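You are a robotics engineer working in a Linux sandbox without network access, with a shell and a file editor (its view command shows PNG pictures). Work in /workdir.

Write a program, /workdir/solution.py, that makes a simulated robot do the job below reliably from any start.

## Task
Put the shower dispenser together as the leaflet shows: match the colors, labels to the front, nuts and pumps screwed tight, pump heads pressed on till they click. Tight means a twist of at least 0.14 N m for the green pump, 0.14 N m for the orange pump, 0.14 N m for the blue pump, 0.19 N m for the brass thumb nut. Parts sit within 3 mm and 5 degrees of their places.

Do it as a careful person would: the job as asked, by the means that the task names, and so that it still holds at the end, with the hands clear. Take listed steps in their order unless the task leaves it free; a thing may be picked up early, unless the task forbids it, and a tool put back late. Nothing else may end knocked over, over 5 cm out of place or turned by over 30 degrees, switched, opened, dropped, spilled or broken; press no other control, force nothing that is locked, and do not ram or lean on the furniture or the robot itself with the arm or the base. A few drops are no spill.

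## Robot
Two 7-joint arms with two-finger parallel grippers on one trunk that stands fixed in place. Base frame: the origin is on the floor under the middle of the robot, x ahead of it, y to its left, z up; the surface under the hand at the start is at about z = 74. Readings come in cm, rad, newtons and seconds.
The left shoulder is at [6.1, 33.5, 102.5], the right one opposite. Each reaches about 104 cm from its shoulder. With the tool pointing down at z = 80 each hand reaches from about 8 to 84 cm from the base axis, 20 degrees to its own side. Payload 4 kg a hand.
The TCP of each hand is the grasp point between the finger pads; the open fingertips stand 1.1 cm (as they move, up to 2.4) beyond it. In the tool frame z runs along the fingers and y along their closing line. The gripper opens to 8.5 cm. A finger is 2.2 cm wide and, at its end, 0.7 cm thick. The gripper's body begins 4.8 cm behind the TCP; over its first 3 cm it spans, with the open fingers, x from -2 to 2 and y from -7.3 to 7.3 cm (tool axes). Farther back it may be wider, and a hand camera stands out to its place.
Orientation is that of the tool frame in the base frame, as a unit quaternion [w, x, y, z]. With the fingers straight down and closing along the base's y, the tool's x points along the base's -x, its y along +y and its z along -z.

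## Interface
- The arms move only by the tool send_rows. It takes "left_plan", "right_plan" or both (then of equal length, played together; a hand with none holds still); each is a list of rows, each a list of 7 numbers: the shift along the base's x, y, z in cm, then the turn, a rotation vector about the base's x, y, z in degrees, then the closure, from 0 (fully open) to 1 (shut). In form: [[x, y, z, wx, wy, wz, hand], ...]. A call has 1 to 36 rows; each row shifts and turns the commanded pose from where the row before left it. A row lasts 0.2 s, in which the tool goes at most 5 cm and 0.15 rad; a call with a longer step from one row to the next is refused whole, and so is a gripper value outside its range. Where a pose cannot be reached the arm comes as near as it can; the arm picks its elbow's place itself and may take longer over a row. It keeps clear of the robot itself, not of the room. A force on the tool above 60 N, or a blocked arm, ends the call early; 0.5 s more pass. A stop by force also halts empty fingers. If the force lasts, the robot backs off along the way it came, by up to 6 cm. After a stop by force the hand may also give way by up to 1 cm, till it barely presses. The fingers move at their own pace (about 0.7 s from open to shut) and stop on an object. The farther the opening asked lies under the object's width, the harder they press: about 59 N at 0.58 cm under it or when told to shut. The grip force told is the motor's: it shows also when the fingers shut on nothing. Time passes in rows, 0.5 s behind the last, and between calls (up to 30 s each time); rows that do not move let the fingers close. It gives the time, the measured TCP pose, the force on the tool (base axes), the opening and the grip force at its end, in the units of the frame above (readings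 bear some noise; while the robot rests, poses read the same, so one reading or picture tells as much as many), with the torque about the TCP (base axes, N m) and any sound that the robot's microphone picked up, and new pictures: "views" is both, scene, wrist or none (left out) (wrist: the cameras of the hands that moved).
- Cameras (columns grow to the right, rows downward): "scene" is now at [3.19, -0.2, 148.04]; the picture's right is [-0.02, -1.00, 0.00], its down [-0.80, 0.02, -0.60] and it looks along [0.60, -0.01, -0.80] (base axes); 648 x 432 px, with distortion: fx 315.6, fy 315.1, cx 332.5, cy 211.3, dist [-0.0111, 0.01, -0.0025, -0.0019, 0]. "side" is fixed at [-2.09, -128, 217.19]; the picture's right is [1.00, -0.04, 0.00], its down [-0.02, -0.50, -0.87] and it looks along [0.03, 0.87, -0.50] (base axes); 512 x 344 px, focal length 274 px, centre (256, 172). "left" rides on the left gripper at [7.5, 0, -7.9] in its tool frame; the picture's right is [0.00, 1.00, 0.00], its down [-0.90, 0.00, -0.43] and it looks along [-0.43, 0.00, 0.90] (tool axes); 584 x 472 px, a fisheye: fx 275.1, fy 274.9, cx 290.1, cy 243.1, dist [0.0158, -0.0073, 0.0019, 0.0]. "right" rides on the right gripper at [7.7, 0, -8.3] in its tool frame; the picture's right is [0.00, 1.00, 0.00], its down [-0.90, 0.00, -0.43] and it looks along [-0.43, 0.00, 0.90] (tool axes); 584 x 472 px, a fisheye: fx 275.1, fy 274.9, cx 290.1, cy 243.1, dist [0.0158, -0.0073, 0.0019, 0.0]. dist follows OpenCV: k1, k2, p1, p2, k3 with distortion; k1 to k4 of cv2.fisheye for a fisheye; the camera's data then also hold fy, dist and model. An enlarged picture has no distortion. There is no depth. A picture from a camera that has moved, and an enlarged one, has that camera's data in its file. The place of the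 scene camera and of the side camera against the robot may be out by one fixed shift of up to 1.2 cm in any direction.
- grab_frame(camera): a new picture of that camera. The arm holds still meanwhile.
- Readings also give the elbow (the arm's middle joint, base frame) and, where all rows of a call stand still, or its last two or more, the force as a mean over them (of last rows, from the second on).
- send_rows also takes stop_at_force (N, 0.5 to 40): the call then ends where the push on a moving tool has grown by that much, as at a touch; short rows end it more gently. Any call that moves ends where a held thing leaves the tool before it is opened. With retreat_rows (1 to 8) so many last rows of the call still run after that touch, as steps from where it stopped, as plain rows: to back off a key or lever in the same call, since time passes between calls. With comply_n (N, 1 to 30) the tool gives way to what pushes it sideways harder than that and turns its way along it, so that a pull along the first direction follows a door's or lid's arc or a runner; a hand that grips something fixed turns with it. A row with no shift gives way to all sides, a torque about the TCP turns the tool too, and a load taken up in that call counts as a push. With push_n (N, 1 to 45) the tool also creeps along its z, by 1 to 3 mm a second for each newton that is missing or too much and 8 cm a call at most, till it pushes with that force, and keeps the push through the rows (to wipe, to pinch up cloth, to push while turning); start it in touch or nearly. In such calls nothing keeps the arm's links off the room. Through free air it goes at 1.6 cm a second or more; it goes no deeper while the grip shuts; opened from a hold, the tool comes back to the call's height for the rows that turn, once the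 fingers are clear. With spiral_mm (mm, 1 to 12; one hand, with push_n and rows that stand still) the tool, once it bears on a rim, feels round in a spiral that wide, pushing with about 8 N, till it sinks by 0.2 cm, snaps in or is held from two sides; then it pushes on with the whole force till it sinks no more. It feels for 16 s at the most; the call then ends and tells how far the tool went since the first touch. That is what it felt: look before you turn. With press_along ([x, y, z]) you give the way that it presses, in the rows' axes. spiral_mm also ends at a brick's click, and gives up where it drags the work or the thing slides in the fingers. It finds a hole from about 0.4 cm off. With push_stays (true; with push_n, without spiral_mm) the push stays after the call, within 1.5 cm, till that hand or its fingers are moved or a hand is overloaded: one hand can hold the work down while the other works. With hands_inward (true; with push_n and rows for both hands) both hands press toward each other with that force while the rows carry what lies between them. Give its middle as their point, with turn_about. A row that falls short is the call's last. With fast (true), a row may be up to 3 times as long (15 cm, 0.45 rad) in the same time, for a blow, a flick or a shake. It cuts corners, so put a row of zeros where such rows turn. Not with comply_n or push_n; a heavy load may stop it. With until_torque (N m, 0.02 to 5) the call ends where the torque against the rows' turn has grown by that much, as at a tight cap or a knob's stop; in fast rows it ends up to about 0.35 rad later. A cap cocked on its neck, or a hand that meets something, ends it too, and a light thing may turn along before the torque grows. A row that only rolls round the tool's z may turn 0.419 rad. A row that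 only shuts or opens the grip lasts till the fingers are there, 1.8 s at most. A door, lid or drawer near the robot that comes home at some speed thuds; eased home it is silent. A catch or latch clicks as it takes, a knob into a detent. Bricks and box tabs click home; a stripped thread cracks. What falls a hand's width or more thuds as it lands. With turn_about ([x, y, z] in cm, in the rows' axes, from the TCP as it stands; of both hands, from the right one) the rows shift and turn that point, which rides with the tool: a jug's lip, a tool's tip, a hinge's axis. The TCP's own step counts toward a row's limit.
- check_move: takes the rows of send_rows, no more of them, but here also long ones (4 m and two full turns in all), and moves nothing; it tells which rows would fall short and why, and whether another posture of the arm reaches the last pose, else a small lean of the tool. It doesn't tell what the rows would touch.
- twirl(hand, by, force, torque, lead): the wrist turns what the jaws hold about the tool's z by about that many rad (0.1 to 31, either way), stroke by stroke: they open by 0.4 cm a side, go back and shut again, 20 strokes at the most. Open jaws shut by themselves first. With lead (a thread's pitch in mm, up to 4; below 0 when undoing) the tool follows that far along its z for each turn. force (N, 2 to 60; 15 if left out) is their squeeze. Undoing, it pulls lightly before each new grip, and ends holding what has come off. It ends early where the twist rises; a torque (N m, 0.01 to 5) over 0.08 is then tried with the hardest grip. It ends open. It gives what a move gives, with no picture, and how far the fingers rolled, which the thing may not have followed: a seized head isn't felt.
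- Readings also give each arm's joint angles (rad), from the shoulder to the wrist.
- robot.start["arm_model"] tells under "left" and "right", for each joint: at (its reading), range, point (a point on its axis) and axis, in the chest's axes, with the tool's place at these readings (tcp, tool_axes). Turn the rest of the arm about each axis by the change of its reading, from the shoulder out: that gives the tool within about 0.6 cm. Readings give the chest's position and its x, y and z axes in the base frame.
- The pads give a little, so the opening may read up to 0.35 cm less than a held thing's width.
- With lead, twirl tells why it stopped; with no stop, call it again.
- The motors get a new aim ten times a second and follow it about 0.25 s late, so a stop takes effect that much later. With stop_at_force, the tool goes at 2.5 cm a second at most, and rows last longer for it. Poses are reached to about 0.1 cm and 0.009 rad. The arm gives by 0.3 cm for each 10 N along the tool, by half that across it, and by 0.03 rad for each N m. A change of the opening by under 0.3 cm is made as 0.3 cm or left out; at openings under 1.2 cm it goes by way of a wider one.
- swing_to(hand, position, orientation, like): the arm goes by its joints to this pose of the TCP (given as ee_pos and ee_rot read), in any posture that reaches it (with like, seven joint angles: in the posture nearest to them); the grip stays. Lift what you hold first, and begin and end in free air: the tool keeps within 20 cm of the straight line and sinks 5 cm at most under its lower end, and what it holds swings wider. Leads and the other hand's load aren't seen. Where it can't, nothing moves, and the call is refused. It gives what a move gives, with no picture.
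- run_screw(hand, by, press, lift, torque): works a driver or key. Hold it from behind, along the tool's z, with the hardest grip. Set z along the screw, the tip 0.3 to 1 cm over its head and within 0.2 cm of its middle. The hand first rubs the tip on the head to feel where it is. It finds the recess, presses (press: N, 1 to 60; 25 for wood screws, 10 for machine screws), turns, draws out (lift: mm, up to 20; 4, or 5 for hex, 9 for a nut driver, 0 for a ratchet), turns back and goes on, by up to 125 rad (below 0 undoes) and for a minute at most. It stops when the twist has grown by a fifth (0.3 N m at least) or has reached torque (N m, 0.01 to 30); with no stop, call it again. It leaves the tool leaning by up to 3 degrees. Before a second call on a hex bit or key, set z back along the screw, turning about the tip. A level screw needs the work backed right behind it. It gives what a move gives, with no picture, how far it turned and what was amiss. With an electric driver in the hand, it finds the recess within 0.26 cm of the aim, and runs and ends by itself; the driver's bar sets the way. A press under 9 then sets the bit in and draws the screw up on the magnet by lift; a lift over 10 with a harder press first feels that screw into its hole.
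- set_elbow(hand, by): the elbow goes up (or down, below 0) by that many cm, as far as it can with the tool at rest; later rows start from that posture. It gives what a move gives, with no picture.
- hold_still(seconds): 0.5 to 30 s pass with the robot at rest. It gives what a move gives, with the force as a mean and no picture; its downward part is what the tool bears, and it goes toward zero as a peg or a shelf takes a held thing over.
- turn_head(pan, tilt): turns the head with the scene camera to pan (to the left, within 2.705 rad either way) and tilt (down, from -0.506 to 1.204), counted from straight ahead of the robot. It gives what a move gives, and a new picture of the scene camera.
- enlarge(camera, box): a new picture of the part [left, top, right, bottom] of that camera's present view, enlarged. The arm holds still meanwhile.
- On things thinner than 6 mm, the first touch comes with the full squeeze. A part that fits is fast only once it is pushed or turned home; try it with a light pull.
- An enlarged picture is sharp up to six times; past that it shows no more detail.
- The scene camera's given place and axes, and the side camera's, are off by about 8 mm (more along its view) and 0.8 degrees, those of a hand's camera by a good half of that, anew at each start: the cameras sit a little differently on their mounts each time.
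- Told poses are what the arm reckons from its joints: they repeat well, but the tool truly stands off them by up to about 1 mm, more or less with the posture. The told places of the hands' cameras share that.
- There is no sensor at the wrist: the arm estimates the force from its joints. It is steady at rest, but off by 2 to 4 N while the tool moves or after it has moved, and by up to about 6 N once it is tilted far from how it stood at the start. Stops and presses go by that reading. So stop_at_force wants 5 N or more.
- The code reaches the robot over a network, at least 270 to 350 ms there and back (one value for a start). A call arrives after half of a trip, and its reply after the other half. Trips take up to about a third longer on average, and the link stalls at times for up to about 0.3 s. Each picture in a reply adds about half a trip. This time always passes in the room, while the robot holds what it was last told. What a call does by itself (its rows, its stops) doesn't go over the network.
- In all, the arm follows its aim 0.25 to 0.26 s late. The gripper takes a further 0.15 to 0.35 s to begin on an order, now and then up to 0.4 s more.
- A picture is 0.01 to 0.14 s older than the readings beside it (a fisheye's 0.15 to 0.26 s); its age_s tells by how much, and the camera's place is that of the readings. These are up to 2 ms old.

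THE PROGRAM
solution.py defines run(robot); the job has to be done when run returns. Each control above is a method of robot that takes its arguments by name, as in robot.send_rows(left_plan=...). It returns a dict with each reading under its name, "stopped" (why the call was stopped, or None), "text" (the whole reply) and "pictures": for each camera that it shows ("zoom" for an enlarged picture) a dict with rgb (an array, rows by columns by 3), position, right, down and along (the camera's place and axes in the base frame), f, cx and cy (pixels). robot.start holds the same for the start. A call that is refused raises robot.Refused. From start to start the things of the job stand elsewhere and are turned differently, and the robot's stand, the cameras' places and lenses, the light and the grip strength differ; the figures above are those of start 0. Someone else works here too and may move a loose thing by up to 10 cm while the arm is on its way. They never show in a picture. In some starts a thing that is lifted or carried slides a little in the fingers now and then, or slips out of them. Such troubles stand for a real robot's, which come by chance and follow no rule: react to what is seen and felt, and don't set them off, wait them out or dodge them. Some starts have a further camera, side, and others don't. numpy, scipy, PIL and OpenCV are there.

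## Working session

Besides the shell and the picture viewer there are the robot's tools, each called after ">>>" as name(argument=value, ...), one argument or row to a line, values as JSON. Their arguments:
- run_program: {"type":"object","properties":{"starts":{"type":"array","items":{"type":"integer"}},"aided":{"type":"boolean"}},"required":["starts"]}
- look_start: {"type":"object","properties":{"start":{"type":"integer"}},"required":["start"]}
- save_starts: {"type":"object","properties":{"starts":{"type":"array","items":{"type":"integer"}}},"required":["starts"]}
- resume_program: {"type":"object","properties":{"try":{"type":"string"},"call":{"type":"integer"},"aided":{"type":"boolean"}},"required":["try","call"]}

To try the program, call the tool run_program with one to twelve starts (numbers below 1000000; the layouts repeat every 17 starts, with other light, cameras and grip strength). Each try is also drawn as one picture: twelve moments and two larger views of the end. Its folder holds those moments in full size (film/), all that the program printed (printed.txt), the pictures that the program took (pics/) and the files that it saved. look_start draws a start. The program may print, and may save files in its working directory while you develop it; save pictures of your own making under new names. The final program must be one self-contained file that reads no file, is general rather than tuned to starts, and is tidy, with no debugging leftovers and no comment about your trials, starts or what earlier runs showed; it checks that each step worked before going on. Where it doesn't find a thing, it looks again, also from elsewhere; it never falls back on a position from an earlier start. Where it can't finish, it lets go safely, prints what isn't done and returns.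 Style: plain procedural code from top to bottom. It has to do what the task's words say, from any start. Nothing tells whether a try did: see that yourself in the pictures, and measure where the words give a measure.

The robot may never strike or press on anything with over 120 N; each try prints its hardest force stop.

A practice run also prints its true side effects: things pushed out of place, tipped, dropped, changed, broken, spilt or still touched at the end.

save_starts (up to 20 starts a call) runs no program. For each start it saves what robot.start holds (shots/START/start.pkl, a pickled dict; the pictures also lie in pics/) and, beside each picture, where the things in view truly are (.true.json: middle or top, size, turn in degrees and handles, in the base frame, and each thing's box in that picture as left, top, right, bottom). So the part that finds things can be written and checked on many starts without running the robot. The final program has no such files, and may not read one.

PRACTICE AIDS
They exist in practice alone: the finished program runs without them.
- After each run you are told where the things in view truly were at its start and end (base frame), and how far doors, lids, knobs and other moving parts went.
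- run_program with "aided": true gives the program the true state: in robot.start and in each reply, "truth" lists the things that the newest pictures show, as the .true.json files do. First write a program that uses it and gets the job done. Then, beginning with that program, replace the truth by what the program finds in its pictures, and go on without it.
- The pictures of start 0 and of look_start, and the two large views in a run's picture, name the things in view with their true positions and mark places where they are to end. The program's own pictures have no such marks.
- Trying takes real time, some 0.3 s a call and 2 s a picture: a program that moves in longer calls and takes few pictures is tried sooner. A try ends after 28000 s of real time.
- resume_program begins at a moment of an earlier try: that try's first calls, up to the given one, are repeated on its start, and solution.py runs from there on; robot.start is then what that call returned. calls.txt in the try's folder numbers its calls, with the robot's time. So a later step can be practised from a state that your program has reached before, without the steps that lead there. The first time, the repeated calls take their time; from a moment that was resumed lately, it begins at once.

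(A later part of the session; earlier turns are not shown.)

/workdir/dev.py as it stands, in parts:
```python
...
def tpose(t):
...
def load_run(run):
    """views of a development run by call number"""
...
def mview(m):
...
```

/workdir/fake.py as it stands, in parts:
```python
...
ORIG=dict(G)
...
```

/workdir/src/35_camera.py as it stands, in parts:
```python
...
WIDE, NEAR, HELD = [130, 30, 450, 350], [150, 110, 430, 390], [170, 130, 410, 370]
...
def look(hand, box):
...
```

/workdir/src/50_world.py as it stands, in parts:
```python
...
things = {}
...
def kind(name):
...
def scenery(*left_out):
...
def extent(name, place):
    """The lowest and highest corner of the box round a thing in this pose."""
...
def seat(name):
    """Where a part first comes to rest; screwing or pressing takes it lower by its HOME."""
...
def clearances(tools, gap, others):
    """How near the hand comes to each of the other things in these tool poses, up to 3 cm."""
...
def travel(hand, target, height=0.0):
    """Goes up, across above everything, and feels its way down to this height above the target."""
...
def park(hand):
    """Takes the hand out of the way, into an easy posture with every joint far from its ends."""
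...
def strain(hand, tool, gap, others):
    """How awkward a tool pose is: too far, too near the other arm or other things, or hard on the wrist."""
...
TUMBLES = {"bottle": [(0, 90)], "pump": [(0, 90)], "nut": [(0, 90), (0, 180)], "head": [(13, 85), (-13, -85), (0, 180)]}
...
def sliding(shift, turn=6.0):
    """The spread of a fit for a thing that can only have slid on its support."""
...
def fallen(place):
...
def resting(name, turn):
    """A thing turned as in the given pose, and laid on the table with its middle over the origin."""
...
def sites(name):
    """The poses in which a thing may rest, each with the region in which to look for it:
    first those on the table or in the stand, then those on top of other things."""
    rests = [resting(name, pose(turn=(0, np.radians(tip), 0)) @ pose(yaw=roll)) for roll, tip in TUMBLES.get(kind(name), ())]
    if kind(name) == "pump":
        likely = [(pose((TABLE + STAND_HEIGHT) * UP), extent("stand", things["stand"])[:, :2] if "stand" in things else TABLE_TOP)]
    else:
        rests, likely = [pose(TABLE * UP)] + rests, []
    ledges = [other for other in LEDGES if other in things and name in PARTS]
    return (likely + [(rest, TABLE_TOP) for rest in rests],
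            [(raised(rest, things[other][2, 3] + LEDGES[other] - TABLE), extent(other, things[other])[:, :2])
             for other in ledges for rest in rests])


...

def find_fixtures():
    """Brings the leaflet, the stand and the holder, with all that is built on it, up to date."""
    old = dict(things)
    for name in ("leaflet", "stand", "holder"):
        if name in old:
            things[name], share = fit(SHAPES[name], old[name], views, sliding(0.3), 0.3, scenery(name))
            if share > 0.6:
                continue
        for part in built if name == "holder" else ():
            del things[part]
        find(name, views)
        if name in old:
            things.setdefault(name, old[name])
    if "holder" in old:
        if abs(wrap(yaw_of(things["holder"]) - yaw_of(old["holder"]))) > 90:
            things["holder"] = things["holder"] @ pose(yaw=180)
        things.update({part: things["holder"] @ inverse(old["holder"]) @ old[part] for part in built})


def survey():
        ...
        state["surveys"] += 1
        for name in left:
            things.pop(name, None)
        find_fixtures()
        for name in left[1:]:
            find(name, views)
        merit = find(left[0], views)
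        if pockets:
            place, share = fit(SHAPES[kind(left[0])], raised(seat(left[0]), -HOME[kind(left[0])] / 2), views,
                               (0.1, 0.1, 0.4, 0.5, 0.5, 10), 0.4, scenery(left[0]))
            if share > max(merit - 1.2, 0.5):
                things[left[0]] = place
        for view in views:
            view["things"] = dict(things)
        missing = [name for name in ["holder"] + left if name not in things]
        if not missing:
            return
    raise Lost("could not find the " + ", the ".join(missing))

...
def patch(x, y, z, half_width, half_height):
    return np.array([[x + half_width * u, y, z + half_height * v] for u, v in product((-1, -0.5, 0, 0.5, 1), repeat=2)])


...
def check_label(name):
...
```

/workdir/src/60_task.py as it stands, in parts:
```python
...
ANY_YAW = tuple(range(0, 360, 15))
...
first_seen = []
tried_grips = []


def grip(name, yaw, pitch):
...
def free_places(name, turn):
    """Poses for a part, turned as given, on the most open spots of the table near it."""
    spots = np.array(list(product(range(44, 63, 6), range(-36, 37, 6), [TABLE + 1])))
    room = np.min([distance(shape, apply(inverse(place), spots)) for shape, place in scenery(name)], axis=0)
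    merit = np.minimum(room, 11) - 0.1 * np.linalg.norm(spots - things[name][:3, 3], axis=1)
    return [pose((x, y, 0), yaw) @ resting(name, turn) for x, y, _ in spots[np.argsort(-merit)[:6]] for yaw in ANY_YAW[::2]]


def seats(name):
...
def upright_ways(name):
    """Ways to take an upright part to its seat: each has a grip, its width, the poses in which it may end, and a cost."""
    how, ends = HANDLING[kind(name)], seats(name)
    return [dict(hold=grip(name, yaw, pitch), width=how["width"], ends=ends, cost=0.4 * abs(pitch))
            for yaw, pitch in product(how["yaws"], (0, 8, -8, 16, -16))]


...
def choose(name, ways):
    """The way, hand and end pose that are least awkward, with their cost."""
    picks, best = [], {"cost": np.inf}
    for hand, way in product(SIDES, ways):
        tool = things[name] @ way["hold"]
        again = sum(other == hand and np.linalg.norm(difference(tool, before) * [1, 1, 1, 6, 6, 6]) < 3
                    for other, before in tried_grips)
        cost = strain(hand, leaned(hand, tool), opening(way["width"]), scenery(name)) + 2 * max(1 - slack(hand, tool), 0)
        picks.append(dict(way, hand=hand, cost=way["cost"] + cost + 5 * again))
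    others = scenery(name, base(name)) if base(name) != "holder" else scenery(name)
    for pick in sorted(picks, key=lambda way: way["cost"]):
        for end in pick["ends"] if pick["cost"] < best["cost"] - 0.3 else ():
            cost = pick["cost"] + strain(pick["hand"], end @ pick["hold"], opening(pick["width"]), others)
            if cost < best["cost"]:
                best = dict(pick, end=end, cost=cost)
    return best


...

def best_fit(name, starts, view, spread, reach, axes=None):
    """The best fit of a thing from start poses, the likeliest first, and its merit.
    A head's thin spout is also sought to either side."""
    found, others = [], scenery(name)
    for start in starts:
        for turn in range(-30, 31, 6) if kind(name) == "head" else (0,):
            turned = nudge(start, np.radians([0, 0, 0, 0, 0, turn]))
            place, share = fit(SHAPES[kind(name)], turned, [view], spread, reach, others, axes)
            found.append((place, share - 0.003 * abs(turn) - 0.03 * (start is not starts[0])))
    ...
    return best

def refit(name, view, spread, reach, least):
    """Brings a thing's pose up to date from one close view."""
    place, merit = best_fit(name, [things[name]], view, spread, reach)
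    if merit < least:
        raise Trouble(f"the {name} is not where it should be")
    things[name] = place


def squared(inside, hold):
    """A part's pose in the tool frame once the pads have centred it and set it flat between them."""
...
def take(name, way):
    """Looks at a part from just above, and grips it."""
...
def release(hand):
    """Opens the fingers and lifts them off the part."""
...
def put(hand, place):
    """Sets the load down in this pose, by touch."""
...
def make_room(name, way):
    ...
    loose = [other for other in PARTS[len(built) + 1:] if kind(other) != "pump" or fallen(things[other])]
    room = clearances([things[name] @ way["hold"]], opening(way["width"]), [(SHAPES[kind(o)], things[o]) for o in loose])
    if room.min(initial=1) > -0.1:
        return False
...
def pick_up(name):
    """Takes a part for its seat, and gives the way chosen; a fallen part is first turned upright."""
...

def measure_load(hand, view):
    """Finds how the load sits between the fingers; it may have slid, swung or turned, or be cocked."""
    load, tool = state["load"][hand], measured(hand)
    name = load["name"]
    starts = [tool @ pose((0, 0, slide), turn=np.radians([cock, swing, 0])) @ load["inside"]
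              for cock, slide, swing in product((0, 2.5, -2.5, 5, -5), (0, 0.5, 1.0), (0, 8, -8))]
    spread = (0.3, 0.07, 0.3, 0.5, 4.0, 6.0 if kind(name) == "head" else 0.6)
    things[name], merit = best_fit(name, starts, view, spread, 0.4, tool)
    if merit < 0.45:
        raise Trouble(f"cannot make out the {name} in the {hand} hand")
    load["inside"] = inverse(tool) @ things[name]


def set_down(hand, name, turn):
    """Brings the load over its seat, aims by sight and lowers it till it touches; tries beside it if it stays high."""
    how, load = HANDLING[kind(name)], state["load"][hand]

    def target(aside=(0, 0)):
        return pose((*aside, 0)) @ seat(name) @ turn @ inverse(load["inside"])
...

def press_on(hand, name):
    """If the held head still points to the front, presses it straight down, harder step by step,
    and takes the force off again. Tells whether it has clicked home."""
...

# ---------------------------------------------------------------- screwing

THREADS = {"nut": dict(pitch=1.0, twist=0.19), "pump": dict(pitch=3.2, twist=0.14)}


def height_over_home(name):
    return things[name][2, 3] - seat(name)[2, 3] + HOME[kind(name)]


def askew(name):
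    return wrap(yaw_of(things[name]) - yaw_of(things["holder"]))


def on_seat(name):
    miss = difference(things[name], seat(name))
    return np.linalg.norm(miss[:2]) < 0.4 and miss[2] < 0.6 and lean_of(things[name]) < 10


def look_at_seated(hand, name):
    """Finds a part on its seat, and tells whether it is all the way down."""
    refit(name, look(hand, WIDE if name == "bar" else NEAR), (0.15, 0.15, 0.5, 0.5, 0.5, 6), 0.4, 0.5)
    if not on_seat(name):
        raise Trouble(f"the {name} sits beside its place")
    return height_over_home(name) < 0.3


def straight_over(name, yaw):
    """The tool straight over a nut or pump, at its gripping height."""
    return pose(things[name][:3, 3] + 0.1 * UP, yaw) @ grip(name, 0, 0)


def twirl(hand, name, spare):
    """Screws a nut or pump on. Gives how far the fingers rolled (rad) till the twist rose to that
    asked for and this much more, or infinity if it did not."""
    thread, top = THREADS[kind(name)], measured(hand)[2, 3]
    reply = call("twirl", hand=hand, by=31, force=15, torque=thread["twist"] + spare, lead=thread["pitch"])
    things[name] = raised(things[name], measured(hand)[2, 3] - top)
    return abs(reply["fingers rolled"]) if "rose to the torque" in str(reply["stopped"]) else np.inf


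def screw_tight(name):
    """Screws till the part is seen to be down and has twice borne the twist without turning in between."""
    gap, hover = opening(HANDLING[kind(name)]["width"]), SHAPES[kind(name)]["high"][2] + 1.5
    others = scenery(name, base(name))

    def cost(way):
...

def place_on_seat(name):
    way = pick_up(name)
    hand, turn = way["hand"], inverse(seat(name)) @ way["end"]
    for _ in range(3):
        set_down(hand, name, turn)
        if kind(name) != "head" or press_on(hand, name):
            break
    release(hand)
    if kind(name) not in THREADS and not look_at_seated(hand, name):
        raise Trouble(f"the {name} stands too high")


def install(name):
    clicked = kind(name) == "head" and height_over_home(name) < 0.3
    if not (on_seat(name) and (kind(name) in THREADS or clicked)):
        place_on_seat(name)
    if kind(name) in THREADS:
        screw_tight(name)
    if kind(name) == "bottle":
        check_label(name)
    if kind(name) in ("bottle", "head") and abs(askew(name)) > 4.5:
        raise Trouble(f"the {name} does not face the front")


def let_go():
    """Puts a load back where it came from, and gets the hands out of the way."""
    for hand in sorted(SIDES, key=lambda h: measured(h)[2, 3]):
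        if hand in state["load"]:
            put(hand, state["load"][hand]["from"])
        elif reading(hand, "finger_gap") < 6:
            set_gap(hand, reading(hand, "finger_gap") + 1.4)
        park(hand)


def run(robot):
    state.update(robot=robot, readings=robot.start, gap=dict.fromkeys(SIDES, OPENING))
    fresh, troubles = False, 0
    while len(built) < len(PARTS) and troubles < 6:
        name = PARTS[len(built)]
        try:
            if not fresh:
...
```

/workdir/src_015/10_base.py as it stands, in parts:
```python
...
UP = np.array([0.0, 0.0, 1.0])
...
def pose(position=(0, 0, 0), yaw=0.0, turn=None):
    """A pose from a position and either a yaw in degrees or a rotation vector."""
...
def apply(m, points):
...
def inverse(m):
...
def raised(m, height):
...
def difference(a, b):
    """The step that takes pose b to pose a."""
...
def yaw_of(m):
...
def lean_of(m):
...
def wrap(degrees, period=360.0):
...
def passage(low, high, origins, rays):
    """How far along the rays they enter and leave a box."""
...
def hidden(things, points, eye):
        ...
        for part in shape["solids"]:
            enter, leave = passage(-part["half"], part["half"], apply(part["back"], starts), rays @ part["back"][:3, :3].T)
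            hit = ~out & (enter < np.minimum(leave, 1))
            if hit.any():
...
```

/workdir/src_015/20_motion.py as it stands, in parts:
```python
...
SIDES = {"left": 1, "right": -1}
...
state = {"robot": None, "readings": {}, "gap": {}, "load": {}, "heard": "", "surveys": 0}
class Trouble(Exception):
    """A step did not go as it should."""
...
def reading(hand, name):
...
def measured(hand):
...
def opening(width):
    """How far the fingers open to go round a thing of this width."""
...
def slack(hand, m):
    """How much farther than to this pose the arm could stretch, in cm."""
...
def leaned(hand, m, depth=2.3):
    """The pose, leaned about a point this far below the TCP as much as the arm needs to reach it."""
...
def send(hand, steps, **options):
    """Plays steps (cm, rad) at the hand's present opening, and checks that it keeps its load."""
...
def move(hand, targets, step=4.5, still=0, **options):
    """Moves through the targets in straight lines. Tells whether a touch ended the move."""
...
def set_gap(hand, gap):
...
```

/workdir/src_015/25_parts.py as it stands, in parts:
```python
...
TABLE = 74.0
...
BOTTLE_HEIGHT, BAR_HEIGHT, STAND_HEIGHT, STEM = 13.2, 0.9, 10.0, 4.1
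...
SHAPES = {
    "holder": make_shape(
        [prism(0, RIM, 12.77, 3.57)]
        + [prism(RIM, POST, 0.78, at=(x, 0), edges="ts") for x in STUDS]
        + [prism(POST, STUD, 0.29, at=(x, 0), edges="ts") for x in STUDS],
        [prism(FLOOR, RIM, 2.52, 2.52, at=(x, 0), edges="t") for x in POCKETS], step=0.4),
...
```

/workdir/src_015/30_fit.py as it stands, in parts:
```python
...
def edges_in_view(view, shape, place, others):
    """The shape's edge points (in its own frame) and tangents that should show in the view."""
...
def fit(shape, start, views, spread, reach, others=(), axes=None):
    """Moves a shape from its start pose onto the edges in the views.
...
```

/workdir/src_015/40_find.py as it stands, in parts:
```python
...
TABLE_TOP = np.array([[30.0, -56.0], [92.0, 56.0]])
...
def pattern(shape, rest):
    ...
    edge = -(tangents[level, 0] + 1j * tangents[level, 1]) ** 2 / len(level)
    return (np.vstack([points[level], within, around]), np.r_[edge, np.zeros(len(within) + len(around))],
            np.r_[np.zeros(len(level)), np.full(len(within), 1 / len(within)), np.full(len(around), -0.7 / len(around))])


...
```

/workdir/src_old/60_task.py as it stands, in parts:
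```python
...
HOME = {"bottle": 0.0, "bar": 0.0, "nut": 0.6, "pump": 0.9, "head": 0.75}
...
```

View /workdir/pics/q8.png

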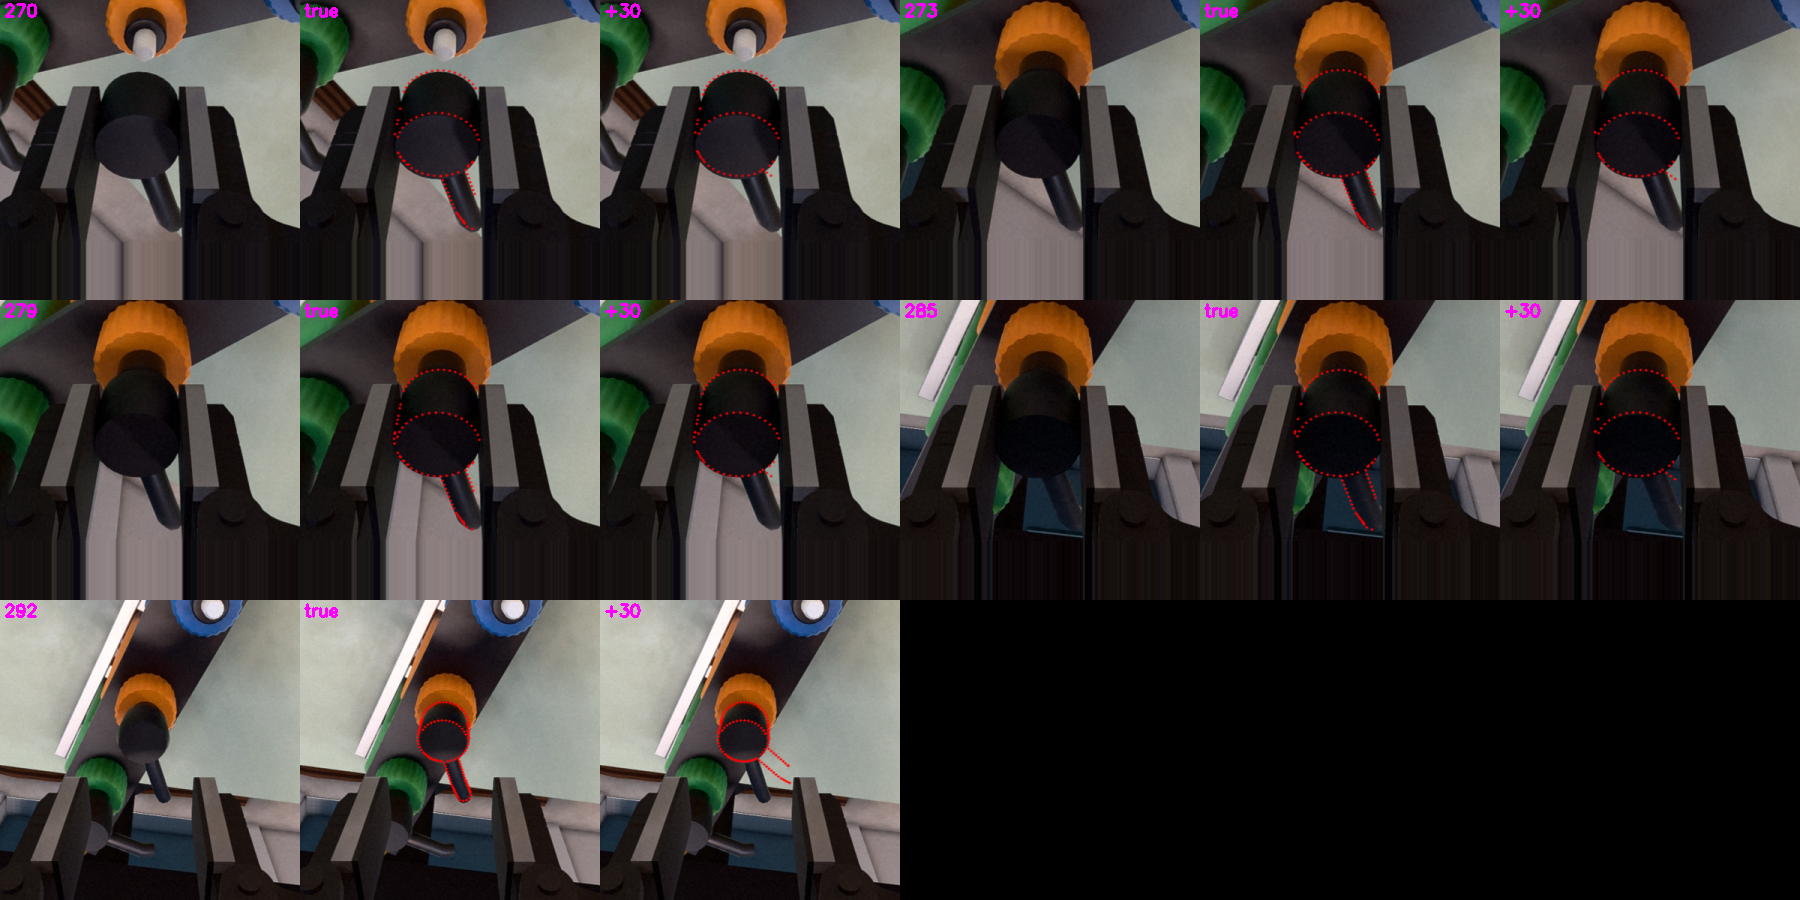

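```bash
cd /workdir; cp -r src src_017; python3 - <<'E'
import re
p='src/60_task.py'; s=open(p).read()
a=s.index('def best_fit('); b=s.index('def squared(')
s=s[:a]+'''def refit(name, view, spread, reach, least):
    """Brings a thing's pose up to date from one close view."""
    place, share = fit_thing(name, things[name], [view], spread, reach)
    if share < least:
        raise Trouble(f"the {name} is not where it should be")
    things[name] = place


'''+s[b:]
a=s.index('def measure_load('); b=s.index('def set_down(')
s=s[:a]+'''def measure_load(hand, view):
    """Finds how the load sits between the fingers; it may have slid or swung, or be cocked."""
    load, tool = state["load"][hand], measured(hand)
    name, best = load["name"], 0.0
    for cock, slide, swing in product((0, 2.5, -2.5, 5, -5), (0, 0.5, 1.0), (0, 8, -8)):
        start = tool @ pose((0, 0, slide), turn=np.radians([cock, swing, 0])) @ load["inside"]
        place, share = fit(SHAPES[kind(name)], start, [view], (0.3, 0.07, 0.3, 0.5, 4.0, 0.6), 0.4, scenery(name), tool)
        merit = share - 0.03 * any((cock, slide, swing))
        if merit > best:
            best, things[name] = merit, place
        if best > 0.78:
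            break
    if best < 0.45:
        raise Trouble(f"cannot make out the {name} in the {hand} hand")
    load["inside"] = inverse(tool) @ things[name]


'''+s[b:]
a=s.index('def press_on('); b=s.index('# ---------------------------------------------------------------- screwing')
s=s[:a]+'''def height_over_home(name):
    return things[name][2, 3] - seat(name)[2, 3] + HOME[kind(name)]


def askew(name):
    return wrap(yaw_of(things[name]) - yaw_of(things["holder"]))


def on_seat(name):
    miss = difference(things[name], seat(name))
    return np.linalg.norm(miss[:2]) < 0.4 and miss[2] < 0.6 and lean_of(things[name]) < 10


def look_at_seated(hand, name):
    """Finds a part on its seat, and tells whether it is all the way down."""
    refit(name, look(hand, WIDE if name == "bar" else NEAR), (0.15, 0.15, 0.5, 0.5, 0.5, 6), 0.4, 0.5)
    if not on_seat(name):
        raise Trouble(f"the {name} sits beside its place")
    return height_over_home(name) < 0.3


# ---------------------------------------------------------------- pump heads

def press_on(hand):
    """Presses the held head straight down, harder step by step till it clicks, and takes the force off again."""
    start, sent = measured(hand), np.zeros(6)
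    for goal in (12, 21, 29, 36, 42, 47, 51, 53, 53):
        drift, push = difference(measured(hand), start), reading(hand, "ft_force")[2]
        if "snap" in state["heard"] or push > 50 or drift[2] < -HOME["head"] - 0.5:
            break
        step = -0.7 * drift
        step[2] = -np.clip((goal - push) / 16, 0.1, 0.8)
        send(hand, [step / 2, step / 2, 0 * step])
        sent += step
    send(hand, 3 * [(difference(measured(hand), start) * [0, 0, 1, 0, 0, 0] - sent) / 3])


def clicked(name):
    """Whether a head is on its stem and, seen from close by, all the way down."""
    if not on_seat(name):
        return False
    way = choose(name, upright_ways(name))
    state["gap"][way["hand"]] = opening(way["width"])
    travel(way["hand"], things[name] @ way["hold"], 5)
    return look_at_seated(way["hand"], name)


def turn_to_front(name):
    """Swivels a head on its stem till its spout is seen to point to the front."""
    for allowed in (2.5, 3.0, 3.5):
        if abs(askew(name)) < allowed:
            return
        way = choose(name, upright_ways(name))
        take(name, way)
        hand, axis = way["hand"], things[name][:3, 3]
        angle = askew(name, measured(hand) @ state["load"][hand]["inside"])
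        turns = np.linspace(0, -angle, int(abs(angle) / 5) + 2)[1:]
        move(hand, [pose(axis, turn) @ pose(-axis) @ measured(hand) for turn in turns], still=2)
        release(hand)
        look_at_seated(hand, name)


'''+s[b:]
a=s.index('def height_over_home(',s.index('THREADS =')); b=s.index('def straight_over(')
s=s[:a]+s[b:]
a=s.index('def place_on_seat('); b=s.index('def run(robot)')
s=s[:a]+'''def place_on_seat(name):
    way = pick_up(name)
    hand = way["hand"]
    set_down(hand, name, inverse(seat(name)) @ way["end"])
    if kind(name) == "head":
        press_on(hand)
    release(hand)
    if kind(name) not in THREADS and not look_at_seated(hand, name):
        raise Trouble(f"the {name} stands too high")


def install(name):
    if not (clicked(name) if kind(name) == "head" else kind(name) in THREADS and on_seat(name)):
        place_on_seat(name)
    if kind(name) in THREADS:
        screw_tight(name)
    if kind(name) == "bottle":
        check_label(name)
    if kind(name) == "head":
        turn_to_front(name)
    if kind(name) in ("bottle", "head") and abs(askew(things[name])) > 4.5:
        raise Trouble(f"the {name} does not face the front")


def let_go():
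    """Leaves a load on its seat or puts it back where it came from, and gets the hands out of the way."""
    for hand in sorted(SIDES, key=lambda h: measured(h)[2, 3]):
        load = state["load"].get(hand)
        if load:
            things[load["name"]] = measured(hand) @ load["inside"]
            if on_seat(load["name"]):
                release(hand)
            else:
                put(hand, load["from"])
        elif reading(hand, "finger_gap") < 6:
            set_gap(hand, reading(hand, "finger_gap") + 1.4)
        park(hand)


'''+s[b:]
s=s.replace('''def askew(name):
    return wrap(yaw_of(things[name]) - yaw_of(things["holder"]))''','''def askew(place):
    return wrap(yaw_of(place) - yaw_of(things["holder"]))''')
s=s.replace('if abs(askew(name)) < allowed','if abs(askew(things[name])) < allowed').replace('askew(name, measured(hand)','askew(measured(hand)')
open(p,'w').write(s)
p='src/50_world.py'; s=open(p).read()
s=s.replace('''def find_fixtures():''','''def fit_thing(name, start, shown, spread, reach):
    """Like fit, for a thing among the others. An upright head's thin spout is sought all round: the turn wins
    in which the edges that show outnumber those that are missing by the most."""
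    shape, others, found = SHAPES[kind(name)], scenery(name), []
    for turn in range(0, 360, 6) if kind(name) == "head" and not fallen(start) else (0,):
        place, share = fit(shape, start @ pose(yaw=turn), shown, spread, reach, others)
        edges = sum(len(edges_in_view(view, shape, place, others)[0]) for view in shown)
        found.append(((share - 0.5) * edges, place, share))
    return max(found, key=lambda result: result[0])[1:]


def find_fixtures():''')
s=s.replace('''            place, share = fit(SHAPES[kind(left[0])], raised(seat(left[0]), -HOME[kind(left[0])] / 2), views,
                               (0.1, 0.1, 0.4, 0.5, 0.5, 10), 0.4, scenery(left[0]))
''','''            seated = raised(seat(left[0]), -HOME[kind(left[0])] / 2)
            place, share = fit_thing(left[0], seated, views, (0.1, 0.1, 0.4, 0.5, 0.5, 10), 0.4)
''')
s=s.replace('''things[name], share = fit(SHAPES[name], old[name], views, sliding(0.3), 0.3, scenery(name))''','''things[name], share = fit_thing(name, old[name], views, sliding(0.3), 0.3)''')
open(p,'w').write(s)
E
cat > q9.py <<'E'
from dev import *
import sys
for run in sys.argv[1:]:
    for m in load_run(run).values():
        n=m.get('job','')
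        if m['tag'] not in('take','look_at_seated') or not n or kind(n)!='head' or n not in m['things'] or fallen(m['things'][n]): continue
        things.clear(); things.update(m['things']); v=mview(m); p=things[n]
        H=[t for t in m['truth'] if 'head' in t['name']]
        if not H: continue
        t=min(H,key=lambda t:np.linalg.norm(tpose(t)[2][:3,3]-p[:3,3])); tp=tpose(t)[2]
        if t['tilt']>10 or np.linalg.norm(tp[:3,3]-p[:3,3])>1.5: continue
        sp,re_=(sliding(0.7),0.7) if m['tag']=='take' else ((0.15,0.15,0.5,0.5,0.5,6),0.4)
        t0=time.time(); R=[]
        for a in range(0,360,6):
            q,s=fit(SHAPES['head'],p@pose(yaw=a+3),[v],sp,re_,scenery(n)); c=len(edges_in_view(v,SHAPES['head'],q,scenery(n))[0])
            R.append(((s-0.5)*c,wrap(yaw_of(q)-yaw_of(tp)),s,c,np.linalg.norm((q-tp)[:2,3]),(q-tp)[2,3]))
        b=max(R); f=max(r for r in R if abs(r[1])>5)
        print(run[2:].replace('start',''),m['n'],n[:2],m['tag'][:4],'best %.0f yaw %+.1f s %.2f n %d xy %.2f z %+.2f'%b,'| false %.0f yaw %+.0f s %.2f n %d'%f[:4],f'{time.time()-t0:.0f}s',flush=True)
E
(python3 q9.py 017_start42 017_start43 017_start45 017_start46 016_start42 > o1.txt 2>&1 &  python3 q9.py 016_start44 016_start43 015_start35 015_start36 015_start40 015_start47 > o2.txt 2>&1; wait); cat o1.txt o2.txt
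```

```text
7_42 264 gr take best 48 yaw +0.2 s 0.88 n 127 xy 0.17 z -0.01 | false 28 yaw +40 s 0.72 n 126 3s
7_42 279 gr look best 50 yaw +0.3 s 0.90 n 125 xy 0.23 z +0.10 | false 31 yaw +90 s 0.76 n 119 2s
7_42 282 or take best 48 yaw -0.2 s 0.88 n 126 xy 0.09 z -0.02 | false 36 yaw +93 s 0.78 n 125 2s
7_42 297 or look best 46 yaw +0.0 s 0.87 n 126 xy 0.22 z +0.11 | false 36 yaw -86 s 0.79 n 121 2s
7_42 300 bl take best 48 yaw +0.1 s 0.89 n 125 xy 0.11 z -0.01 | false 30 yaw -85 s 0.78 n 108 2s
7_42 358 bl take best 53 yaw +0.5 s 0.92 n 126 xy 0.19 z -0.12 | false 34 yaw +31 s 0.80 n 111 2s
7_42 372 bl look best 46 yaw +0.1 s 0.87 n 126 xy 0.17 z +0.11 | false 32 yaw -87 s 0.77 n 119 2s
7_43 248 gr take best 60 yaw +0.3 s 0.93 n 139 xy 0.09 z +0.02 | false 37 yaw +118 s 0.80 n 122 2s
7_43 262 gr look best 49 yaw +0.3 s 0.88 n 128 xy 0.03 z +0.18 | false 31 yaw +92 s 0.74 n 127 2s
7_43 265 or take best 50 yaw -0.2 s 0.88 n 129 xy 0.05 z +0.02 | false 35 yaw +88 s 0.77 n 129 2s
7_43 292 or look best 46 yaw +0.2 s 0.87 n 127 xy 0.02 z +0.13 | false 33 yaw -18 s 0.76 n 126 2s
7_43 313 bl take best 52 yaw -0.2 s 0.89 n 132 xy 0.04 z +0.03 | false 38 yaw -101 s 0.80 n 127 2s
7_43 329 bl look best 50 yaw -0.0 s 0.90 n 126 xy 0.04 z +0.07 | false 33 yaw -174 s 0.76 n 128 2s
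7_43 335 bl take best 54 yaw +0.0 s 0.92 n 130 xy 0.05 z +0.07 | false 34 yaw -93 s 0.78 n 125 2s
7_45 242 gr take best 49 yaw -0.1 s 0.88 n 128 xy 0.06 z +0.02 | false 31 yaw -91 s 0.75 n 126 2s
7_45 256 gr look best 48 yaw +0.1 s 0.88 n 127 xy 0.07 z +0.04 | false 32 yaw +86 s 0.76 n 122 2s
7_45 259 or take best 46 yaw +0.2 s 0.86 n 128 xy 0.14 z +0.00 | false 32 yaw -62 s 0.78 n 115 2s
7_45 274 or look best 44 yaw +0.5 s 0.85 n 126 xy 0.07 z +0.02 | false 36 yaw -85 s 0.79 n 126 2s
7_45 277 bl take best 54 yaw -0.3 s 0.93 n 127 xy 0.13 z -0.02 | false 28 yaw -122 s 0.78 n 103 2s
7_45 291 bl look best 52 yaw +0.0 s 0.94 n 118 xy 0.12 z -0.09 | false 33 yaw -7 s 0.78 n 121 2s
7_46 285 gr take best 48 yaw -0.1 s 0.88 n 127 xy 0.05 z -0.03 | false 27 yaw -57 s 0.76 n 107 2s
7_46 299 gr look best 49 yaw -0.3 s 0.89 n 126 xy 0.01 z -0.09 | false 32 yaw +83 s 0.77 n 119 2s
7_46 303 or take best 51 yaw -0.5 s 0.91 n 127 xy 0.11 z -0.03 | false 31 yaw +110 s 0.79 n 108 3s
7_46 318 or look best 49 yaw +0.3 s 0.88 n 128 xy 0.07 z -0.06 | false 30 yaw +96 s 0.76 n 119 2s
7_46 321 bl take best 54 yaw +0.3 s 0.92 n 130 xy 0.03 z -0.03 | false 27 yaw +92 s 0.76 n 107 2s
7_46 336 bl look best 53 yaw +0.2 s 0.91 n 127 xy 0.04 z -0.10 | false 35 yaw -11 s 0.78 n 127 2s
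6_42 293 gr take best 36 yaw +0.4 s 0.78 n 128 xy 0.04 z +0.01 | false 11 yaw +117 s 0.61 n 103 2s
6_42 307 gr look best 56 yaw -0.6 s 0.94 n 127 xy 0.05 z -0.09 | false 41 yaw -103 s 0.87 n 110 2s
6_42 312 or take best 46 yaw -0.0 s 0.87 n 126 xy 0.07 z -0.01 | false 38 yaw +90 s 0.80 n 123 2s
6_42 325 or look best 46 yaw -0.3 s 0.87 n 125 xy 0.23 z +0.02 | false 29 yaw +146 s 0.72 n 127 2s
6_42 328 bl take best 51 yaw -0.1 s 0.91 n 127 xy 0.09 z -0.01 | false 31 yaw -90 s 0.75 n 122 2s
6_42 341 bl look best 48 yaw -0.1 s 0.89 n 125 xy 0.22 z +0.07 | false 30 yaw +101 s 0.73 n 128 2s
6_44 252 gr take best 44 yaw +0.6 s 0.87 n 121 xy 0.06 z -0.02 | false 26 yaw -112 s 0.73 n 114 2s
6_44 266 gr look best 42 yaw +0.2 s 0.84 n 122 xy 0.01 z -0.07 | false 23 yaw -89 s 0.70 n 117 2s
6_44 271 or take best 48 yaw -0.0 s 0.87 n 129 xy 0.00 z -0.04 | false 22 yaw -122 s 0.71 n 107 2s
6_44 285 or look best 58 yaw +0.3 s 0.95 n 129 xy 0.03 z -0.12 | false 36 yaw +178 s 0.79 n 126 2s
6_44 290 bl take best 48 yaw +0.5 s 0.89 n 125 xy 0.05 z -0.03 | false 28 yaw -172 s 0.72 n 128 2s
6_44 304 bl look best 52 yaw +0.4 s 0.92 n 124 xy 0.01 z -0.06 | false 32 yaw -153 s 0.75 n 125 2s
```

```bash
cd /workdir; python3 - <<'E'
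p='src/50_world.py'; s=open(p).read()
s=s.replace("found.append(((share - 0.5) * edges, place, share))","found.append(((share - 0.5) * edges + 4 * (turn == 0), place, share))")
open(p,'w').write(s)
p='src/60_task.py'; s=open(p).read()
s=s.replace("tried_grips = []\n","tried_grips = []\nclicks = []\n")
s=s.replace("    return height_over_home(name) < 0.3\n","    return name in clicks or height_over_home(name) < 0.3\n")
s=s.replace("def press_on(hand):","def press_on(hand, name):").replace("        press_on(hand)\n","        press_on(hand, name)\n")
s=s.replace('''* [0, 0, 1, 0, 0, 0] - sent) / 3])
''','''* [0, 0, 1, 0, 0, 0] - sent) / 3])
    if "snap" in state["heard"]:
        clicks.append(name)
''')
open(p,'w').write(s)
E
cat fake.py; awk 'length>120{print FILENAME": "FNR": "length}' src/*.py; grep -h -o "'heard': [^,}]*" runs/01[5-7]*/log.txt | sort | uniq -c
```

```text
from dev import *
import sys, dev
G=vars(dev)
class Fake:
    class Refused(Exception): pass
    def __init__(s,n):
        s.start=pickle.load(open(f'shots/{n}/start.pkl','rb')); s.r={k:v for k,v in s.start.items() if k!='pictures'}
        s.P={h:rd_pose(s.start,h) for h in SIDES}; s.t=0; s.pics=0; s.worst={'slack':(9,''),'room':(9,''),'j7':(0,''),'bend':(0,''),'under':(99,''),'table':(9,'')}; s.j={h:s.start[h+'_joint angles'][6] for h in SIDES}; s.job=''; s.way=None
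    def reply(s,stop=None,**k):
        r=dict(s.r); s.r=r
        for h,m in s.P.items():
            q=Rotation.from_matrix(m[:3,:3]).as_quat(); r[h+'_ee_pos']=m[:3,3].tolist(); r[h+'_ee_rot']=[q[3],*q[:3]]
            r[h+'_joint angles']=[0]*6+[s.j[h]]
        r['stopped']=stop; return dict(r,**k)
    def send_rows(s,stop_at_force=None,**k):
        (h,rows),=k.items(); h=h[:-5]; s.t+=0.8; assert 0<len(rows)<=36
        for row in rows:
            assert np.linalg.norm(row[:3])<=5 and np.radians(np.linalg.norm(row[3:6]))<=0.15,row
            s.t+=max(0.2,np.linalg.norm(row[:3])/2.5 if stop_at_force else 0)
            old=s.P[h]; s.P[h]=m=nudge(old,np.r_[row[:3],np.radians(row[3:6])])
            s.j[h]-=SIDES[h]*np.radians(wrap(yaw_of(m@DOWN)-yaw_of(old@DOWN))-(bearing_of(to_wrist(h,m))-bearing_of(to_wrist(h,old))))
            load=state['load'].get(h); gap=8.5*(1-row[6])
            if gap==0: gap=s.way['width']
            s.r[h+'_finger_gap']=gap
            if np.any(row[:6]):
                names=[n for n in things if n!=s.job]
                c=clearances([m],round(gap,1),scenery(s.job)) if names else [9]
                c=np.array([x+(0.5 if (kind(s.job),n) in(('pump','stand'),('nut','bar'),('pump','bar'),('bar','green bottle'),('bar','orange bottle'),('bar','blue bottle')) else 0) for x,n in zip(c,names or ['']) ]) if s.job else np.array(c)
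                W=s.worst; b=wrist_bend(h,m); hp=hand_points(round(gap,1))
                W['slack']=min(W['slack'],(round(slack(h,m),1),s.job)); W['room']=min(W['room'],(round(c.min(),1),s.job+'/'+(names[c.argmin()] if names else '')))
                W['j7']=max(W['j7'],(round(abs(np.degrees(s.j[h]))),s.job)); W['bend']=max(W['bend'],(round(b[0]),s.job)); W['under']=min(W['under'],(round(b[1]),s.job))
                W['table']=min(W['table'],(round(apply(m,hp[hp[:,2]<-3])[:,2].min()-74,1),s.job))
            if load and stop_at_force==7 and np.linalg.norm((m@load['inside'])[:2,3]-seat(s.job)[:2,3])<1 and (m@load['inside'])[2,3]<seat(s.job)[2,3]:
                s.P[h]=raised(m,seat(s.job)[2,3]-(m@load['inside'])[2,3]); return s.reply('force')
            if load and stop_at_force==6 and (low:=extent(s.job,m@load['inside'])[0,2])<74.1:
                s.P[h]=raised(m,74.1-low); return s.reply('force')
        s.r[h+'_torque']=[0,0,1.0*(row[6]==1)]
        if load and kind(s.job)=='head' and -0.4<rows[0][2]<-0.01 and not stop_at_force and len(rows)==3:
            s.P[h]=raised(s.P[h],-0.25); return s.reply(heard='snap' if (s.P[h]@load['inside'])[2,3]<seat(s.job)[2,3]-0.6 else '')
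        return s.reply()
    def swing_to(s,hand,position,orientation,like):
        s.P[hand]=tool_pose(position,180); s.j[hand]=0; s.t+=4; return s.reply()
    def twirl(s,hand,**k):
        s.P[hand]=raised(s.P[hand],-height_over_home(s.job)); return s.reply('rose to the torque',**{'fingers rolled':0.02})
ORIG=dict(G)
def go(n,p=0):
    R=Fake(n); things.clear(); built.clear(); views.clear(); pockets.clear(); mounts.clear(); state['load'].clear(); state['surveys']=0
    T={}; cnt={'nut':['first','second'],'head':list(COLOURS)}; rng=np.random.default_rng(n)
    for k,c,m in map(tpose,truth0(n)): T[(c+' ' if c else cnt[k].pop(0)+' ' if k in cnt else '')+k]=m
    T.setdefault('leaflet',pose((79,0,74),-90))
    def look(hand,box):
        R.pics+=1; f=275*584/(box[2]-box[0])*0.8; c=(292,292+(243-(box[1]+box[3])/2)*584/(box[2]-box[0]))
        return make_view(dict(rgb=np.zeros((584,584,3),np.uint8),f=f,cx=c[0],cy=c[1]),measured(hand),MOUNT,reading(hand,'finger_gap'))
    def find(name,*a): things[name]=T[name]; return 2.5
    def patch_colours(name,place,patches,least):
        if ORIG['patch_colours'](name,place,patches,least) is None: return None
        front=abs(wrap(yaw_of(place)-yaw_of(T[name] if np.linalg.norm(place[:2,3]-T[name][:2,3])<1 else T['holder'])))<20
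        return np.array([[1,1,1],[0,0,0]])*front if len(patches)==2 else np.vstack([HUE_AXES*front,np.zeros(3)])
    out=[]
    def take(name,way):
        R.job=name; out.append(f'<{name}>') if name!=PARTS[len(built)] else 0; R.way=way; a,b=things[name]@way['hold'],way['end']@way['hold']
        out.append(f"{way['hand'][0]}{lean_of(a@DOWN):.0f}>{lean_of(b@DOWN):.0f}({way['cost']:.0f})"); ORIG['take'](name,way)
    def put(hand,place): ORIG['put'](hand,place); T[R.job]=things[R.job]; R.job=PARTS[len(built)]
    def install(name):
        R.job=name; out.append(f'| {name[0]}{kind(name)[:2]}')
        if kind(name) in TUMBLES and rng.random()<p:
            roll,tip=TUMBLES[kind(name)][rng.integers(len(TUMBLES[kind(name)]))]
            while True:
                m=pose((rng.uniform(36,74),rng.uniform(-45,45),0),rng.uniform(0,360))@resting(name,pose(turn=(0,np.radians(tip),0))@pose(yaw=roll))
                if min(distance(sh,apply(inverse(pl)@m,SHAPES[kind(name)]['points'])).min() for sh,pl in scenery(name))>0.05 and (len(os.environ.get('TIGHT',''))==0 or 0.05<min([distance(SHAPES[kind(o)],apply(inverse(things[o])@m,SHAPES[kind(name)]['points'])).min() for o in PARTS[len(built)+1:]],default=0.1)<0.5 or all(kind(o)=='pump' for o in PARTS[len(built)+1:])): break
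            T[name]=things[name]=m; out.append(f'F{tip}@{m[0,3]:.0f},{m[1,3]:.0f}')
        ORIG['install'](name)
    G.update(look=look,find=find,find_mount=lambda v:(MOUNT,1),fit=lambda sh,st,*a,**k:(st,1),patch_colours=patch_colours,take=take,put=put,install=install)
    t=time.time(); run(R)
    print(n,f'cpu {time.time()-t:.0f} t {R.t:.0f} pics {R.pics}',{k:(float(a),b) for k,(a,b) in R.worst.items()},'\n    ',' '.join(out),flush=True)
if __name__=="__main__":
  for n in map(int,sys.argv[2:]): go(n,float(sys.argv[1]))
src/10_base.py: 141: 123
src/40_find.py: 79: 121
src/50_world.py: 174: 125
src/50_world.py: 176: 131
src/50_world.py: 286: 121
src/60_task.py: 53: 124
src/60_task.py: 61: 122
src/60_task.py: 96: 121
src/60_task.py: 171: 121
     26 'heard': 'snap'
      1 'heard': 'thud
     19 'heard': 'thud'
```

```bash
cd /workdir; python3 - <<'E'
def sub(p,a,b):
    s=open(p).read(); assert s.count(a)==1,(p,a); open(p,'w').write(s.replace(a,b))
sub('src/10_base.py','''            enter, leave = passage(-part["half"], part["half"], apply(part["back"], starts), rays @ part["back"][:3, :3].T)
''','''            back, half = part["back"], part["half"]
            enter, leave = passage(-half, half, apply(back, starts), rays @ back[:3, :3].T)
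''')
sub('src/40_find.py','''    return (np.vstack([points[level], within, around]), np.r_[edge, np.zeros(len(within) + len(around))],
            np.r_[np.zeros(len(level)), np.full(len(within), 1 / len(within)), np.full(len(around), -0.7 / len(around))])
''','''    like = np.r_[np.full(len(within), 1 / len(within)), np.full(len(around), -0.7 / len(around))]
    return np.vstack([points[level], within, around]), np.pad(edge, (0, len(like))), np.pad(like, (len(edge), 0))
''')
sub('src/50_world.py','''    rests = [resting(name, pose(turn=(0, np.radians(tip), 0)) @ pose(yaw=roll)) for roll, tip in TUMBLES.get(kind(name), ())]
    if kind(name) == "pump":
        likely = [(pose((TABLE + STAND_HEIGHT) * UP), extent("stand", things["stand"])[:, :2] if "stand" in things else TABLE_TOP)]
''','''    rests = [resting(name, pose(turn=(0, np.radians(tip), 0)) @ pose(yaw=roll))
             for roll, tip in TUMBLES.get(kind(name), ())]
    if kind(name) == "pump":
        region = extent("stand", things["stand"])[:, :2] if "stand" in things else TABLE_TOP
        likely = [(pose((TABLE + STAND_HEIGHT) * UP), region)]
''')
sub('src/50_world.py','''    return np.array([[x + half_width * u, y, z + half_height * v] for u, v in product((-1, -0.5, 0, 0.5, 1), repeat=2)])
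''','''    return np.array([[x + half_width * u, y, z + half_height * v] for u, v in product(np.linspace(-1, 1, 5), repeat=2)])
''') if False else None
sub('src/60_task.py','''    return [pose((x, y, 0), yaw) @ resting(name, turn) for x, y, _ in spots[np.argsort(-merit)[:6]] for yaw in ANY_YAW[::2]]
''','''    return [pose((x, y, 0), yaw) @ resting(name, turn)
            for (x, y, _), yaw in product(spots[np.argsort(-merit)[:6]], ANY_YAW[::2])]
''')
sub('src/60_task.py','''    """Ways to take an upright part to its seat: each has a grip, its width, the poses in which it may end, and a cost."""
''','''    """Ways to take an upright part to its seat: each has a grip, its width, the poses it may end in, and a cost."""
''')
sub('src/60_task.py','''        cost = strain(hand, leaned(hand, tool), opening(way["width"]), scenery(name)) + 2 * max(1 - slack(hand, tool), 0)
        picks.append(dict(way, hand=hand, cost=way["cost"] + cost + 5 * again))
''','''        cost = strain(hand, leaned(hand, tool), opening(way["width"]), scenery(name))
        picks.append(dict(way, hand=hand, cost=way["cost"] + cost + 2 * max(1 - slack(hand, tool), 0) + 5 * again))
''')
sub('src/60_task.py','''    room = clearances([things[name] @ way["hold"]], opening(way["width"]), [(SHAPES[kind(o)], things[o]) for o in loose])
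''','''    obstacles = [(SHAPES[kind(other)], things[other]) for other in loose]
    room = clearances([things[name] @ way["hold"]], opening(way["width"]), obstacles)
''')
sub('fake.py',"state['surveys']=0\n","state['surveys']=0; clicks.clear()\n")
sub('fake.py',"        ORIG['install'](name)\n","        ORIG['install'](name)\n    def set_down(hand,name,turn): ORIG['set_down'](hand,name,turn@pose(yaw=rng.choice([0,20,-50,100]) if kind(name)=='head' and os.environ.get('ASKEW') else 0))\n")
sub('fake.py',"put=put,install=install)","put=put,install=install,set_down=set_down)")
sub('fake.py',"if load and kind(s.job)=='head' and -0.4<rows[0][2]<-0.01 and not stop_at_force and len(rows)==3:","if load and kind(s.job)=='head' and -0.4<rows[0][2]<-0.01 and not stop_at_force and len(rows)==3 and not any(rows[2][:6]) and abs(rows[0][5])<0.5:")
E
awk 'length>120{print FILENAME": "FNR": "length}' src/*.py; sed -n 286p src/50_world.py; sed -n 288p src/50_world.py; (ASKEW=1 python3 fake.py 0 0 2 3 4 > o1.txt 2>&1 & python3 fake.py 0.3 5 6 7 14 > o2.txt 2>&1; wait); cat o1.txt o2.txt | cut -c1-520
```

```text
src/50_world.py: 288: 121
        options = []
            tool = leaned(hand, tool_pose(middle + height * UP, side + turn) @ pose((1.7 + 0.19 * height, 0, 0)), height)
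The dispenser is together.
0 cpu 16 t 550 pics 59 {'slack': (1.0, 'blue head'), 'room': (0.4, 'blue head/blue pump'), 'j7': (145.0, 'blue head'), 'bend': (107.0, 'orange pump'), 'under': (11.0, 'second nut'), 'table': (5.8, 'second nut')} 
     | gbo r0>0(0) | obo l0>0(0) | bbo l0>0(0) | bba l0>0(1) | fnu l0>0(3) | snu r8>8(6) | gpu r0>0(4) | opu r0>0(3) | bpu r0>0(3) | ghe l0>0(0) l0>0(3) | ohe r0>0(3) r0>0(3) | bhe r0>0(1) r0>0(4)
The dispenser is together.
2 cpu 14 t 575 pics 57 {'slack': (1.0, 'green bottle'), 'room': (0.4, 'blue head/blue pump'), 'j7': (176.0, 'orange head'), 'bend': (107.0, 'bar'), 'under': (25.0, 'bar'), 'table': (6.0, 'blue head')} 
     | gbo l0>0(3) | obo l0>0(0) | bbo l0>0(0) | bba l0>0(1) | fnu r0>0(3) | snu r0>0(3) | gpu r0>0(3) | opu r0>0(3) | bpu r0>0(3) | ghe r0>0(1) | ohe r0>0(1) r0>0(3) | bhe r0>0(1) r0>0(3)
The dispenser is together.
3 cpu 13 t 530 pics 56 {'slack': (1.0, 'orange bottle'), 'room': (0.4, 'blue head/blue pump'), 'j7': (158.0, 'blue head'), 'bend': (108.0, 'first nut'), 'under': (24.0, 'first nut'), 'table': (5.8, 'green head')} 
     | gbo l0>0(0) | obo l0>0(1) | bbo l0>0(1) | bba l0>0(5) | fnu r0>0(3) | snu r0>0(3) | gpu r0>0(3) | opu r0>0(3) | bpu r0>0(3) | ghe r8>8(4) | ohe r0>0(0) | bhe r0>0(2) r0>0(4)
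The dispenser is together.
4 cpu 16 t 560 pics 59 {'slack': (1.2, 'blue bottle'), 'room': (0.4, 'blue head/blue pump'), 'j7': (151.0, 'blue head'), 'bend': (104.0, 'orange bottle'), 'under': (24.0, 'first nut'), 'table': (6.0, 'blue head')} 
     | gbo l0>0(1) | obo l0>0(0) | bbo l0>0(0) | bba l0>0(1) | fnu r0>0(3) | snu r0>0(3) | gpu r0>0(3) | opu r0>0(3) | bpu r0>0(3) | ghe r0>0(0) | ohe r0>0(1) l0>0(3) | bhe r0>0(3) r0>0(3)
The dispenser is together.
5 cpu 18 t 967 pics 82 {'slack': (1.0, 'first nut'), 'room': (0.4, 'blue head/blue pump'), 'j7': (143.0, ''), 'bend': (109.0, 'first nut'), 'under': (10.0, 'first nut'), 'table': (1.8, 'orange head')} 
     | gbo l0>0(0) | obo l0>0(0) | bbo l0>0(0) | bba l0>0(1) | fnu F180@38,45 l36>54(4) l36>54(3) l0>0(3) | snu F90@52,43 l36>54(3) l0>0(3) | gpu r0>0(3) | opu r0>0(3) | bpu r0>0(3) | ghe r0>0(0) | ohe F180@46,35 l36>54(4) l36>54(3) l0>0(0) | bhe r0>0(0)
The dispenser is together.
6 cpu 18 t 677 pics 64 {'slack': (1.1, 'green head'), 'room': (-0.4, 'orange head/stand'), 'j7': (147.0, 'blue head'), 'bend': (105.0, 'green head'), 'under': (10.0, 'orange head'), 'table': (2.9, 'orange head')} 
     | gbo l0>0(0) | obo l0>0(0) | bbo l0>0(0) | bba l0>0(1) | fnu r0>0(3) | snu r0>0(3) | gpu r0>0(3) | opu r0>0(3) | bpu r0>0(3) | ghe r0>0(0) | ohe F-85@69,-43 r0>0(29) r55>30(2) r0>0(0) | bhe r0>0(3)
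The dispenser is together.
7 cpu 17 t 805 pics 72 {'slack': (1.0, 'first nut'), 'room': (0.4, 'blue head/blue pump'), 'j7': (145.0, ''), 'bend': (106.0, 'orange pump'), 'under': (22.0, 'blue pump'), 'table': (2.7, 'first nut')} 
     | gbo l0>0(2) | obo r0>0(1) | bbo l0>0(1) | bba l0>0(1) | fnu F90@69,-44 r0>0(0) r55>35(3) r0>0(3) | snu r0>0(3) | gpu r0>0(3) | opu r0>0(3) | bpu F90@44,-5 r0>0(0) l55>35(6) | ghe r0>0(2) | ohe r0>0(0) | bhe r0>0(0)
The dispenser is together.
14 cpu 13 t 534 pics 54 {'slack': (1.0, 'first nut'), 'room': (0.4, 'blue head/blue pump'), 'j7': (145.0, ''), 'bend': (108.0, 'blue bottle'), 'under': (18.0, 'first nut'), 'table': (5.8, 'first nut')} 
     | gbo l0>0(0) | obo l0>0(0) | bbo l0>0(1) | bba l0>0(1) | fnu r8>8(6) | snu r0>0(3) | gpu r0>0(3) | opu r0>0(3) | bpu r0>0(3) | ghe r0>0(0) | ohe r0>0(2) | bhe r0>0(0)
```

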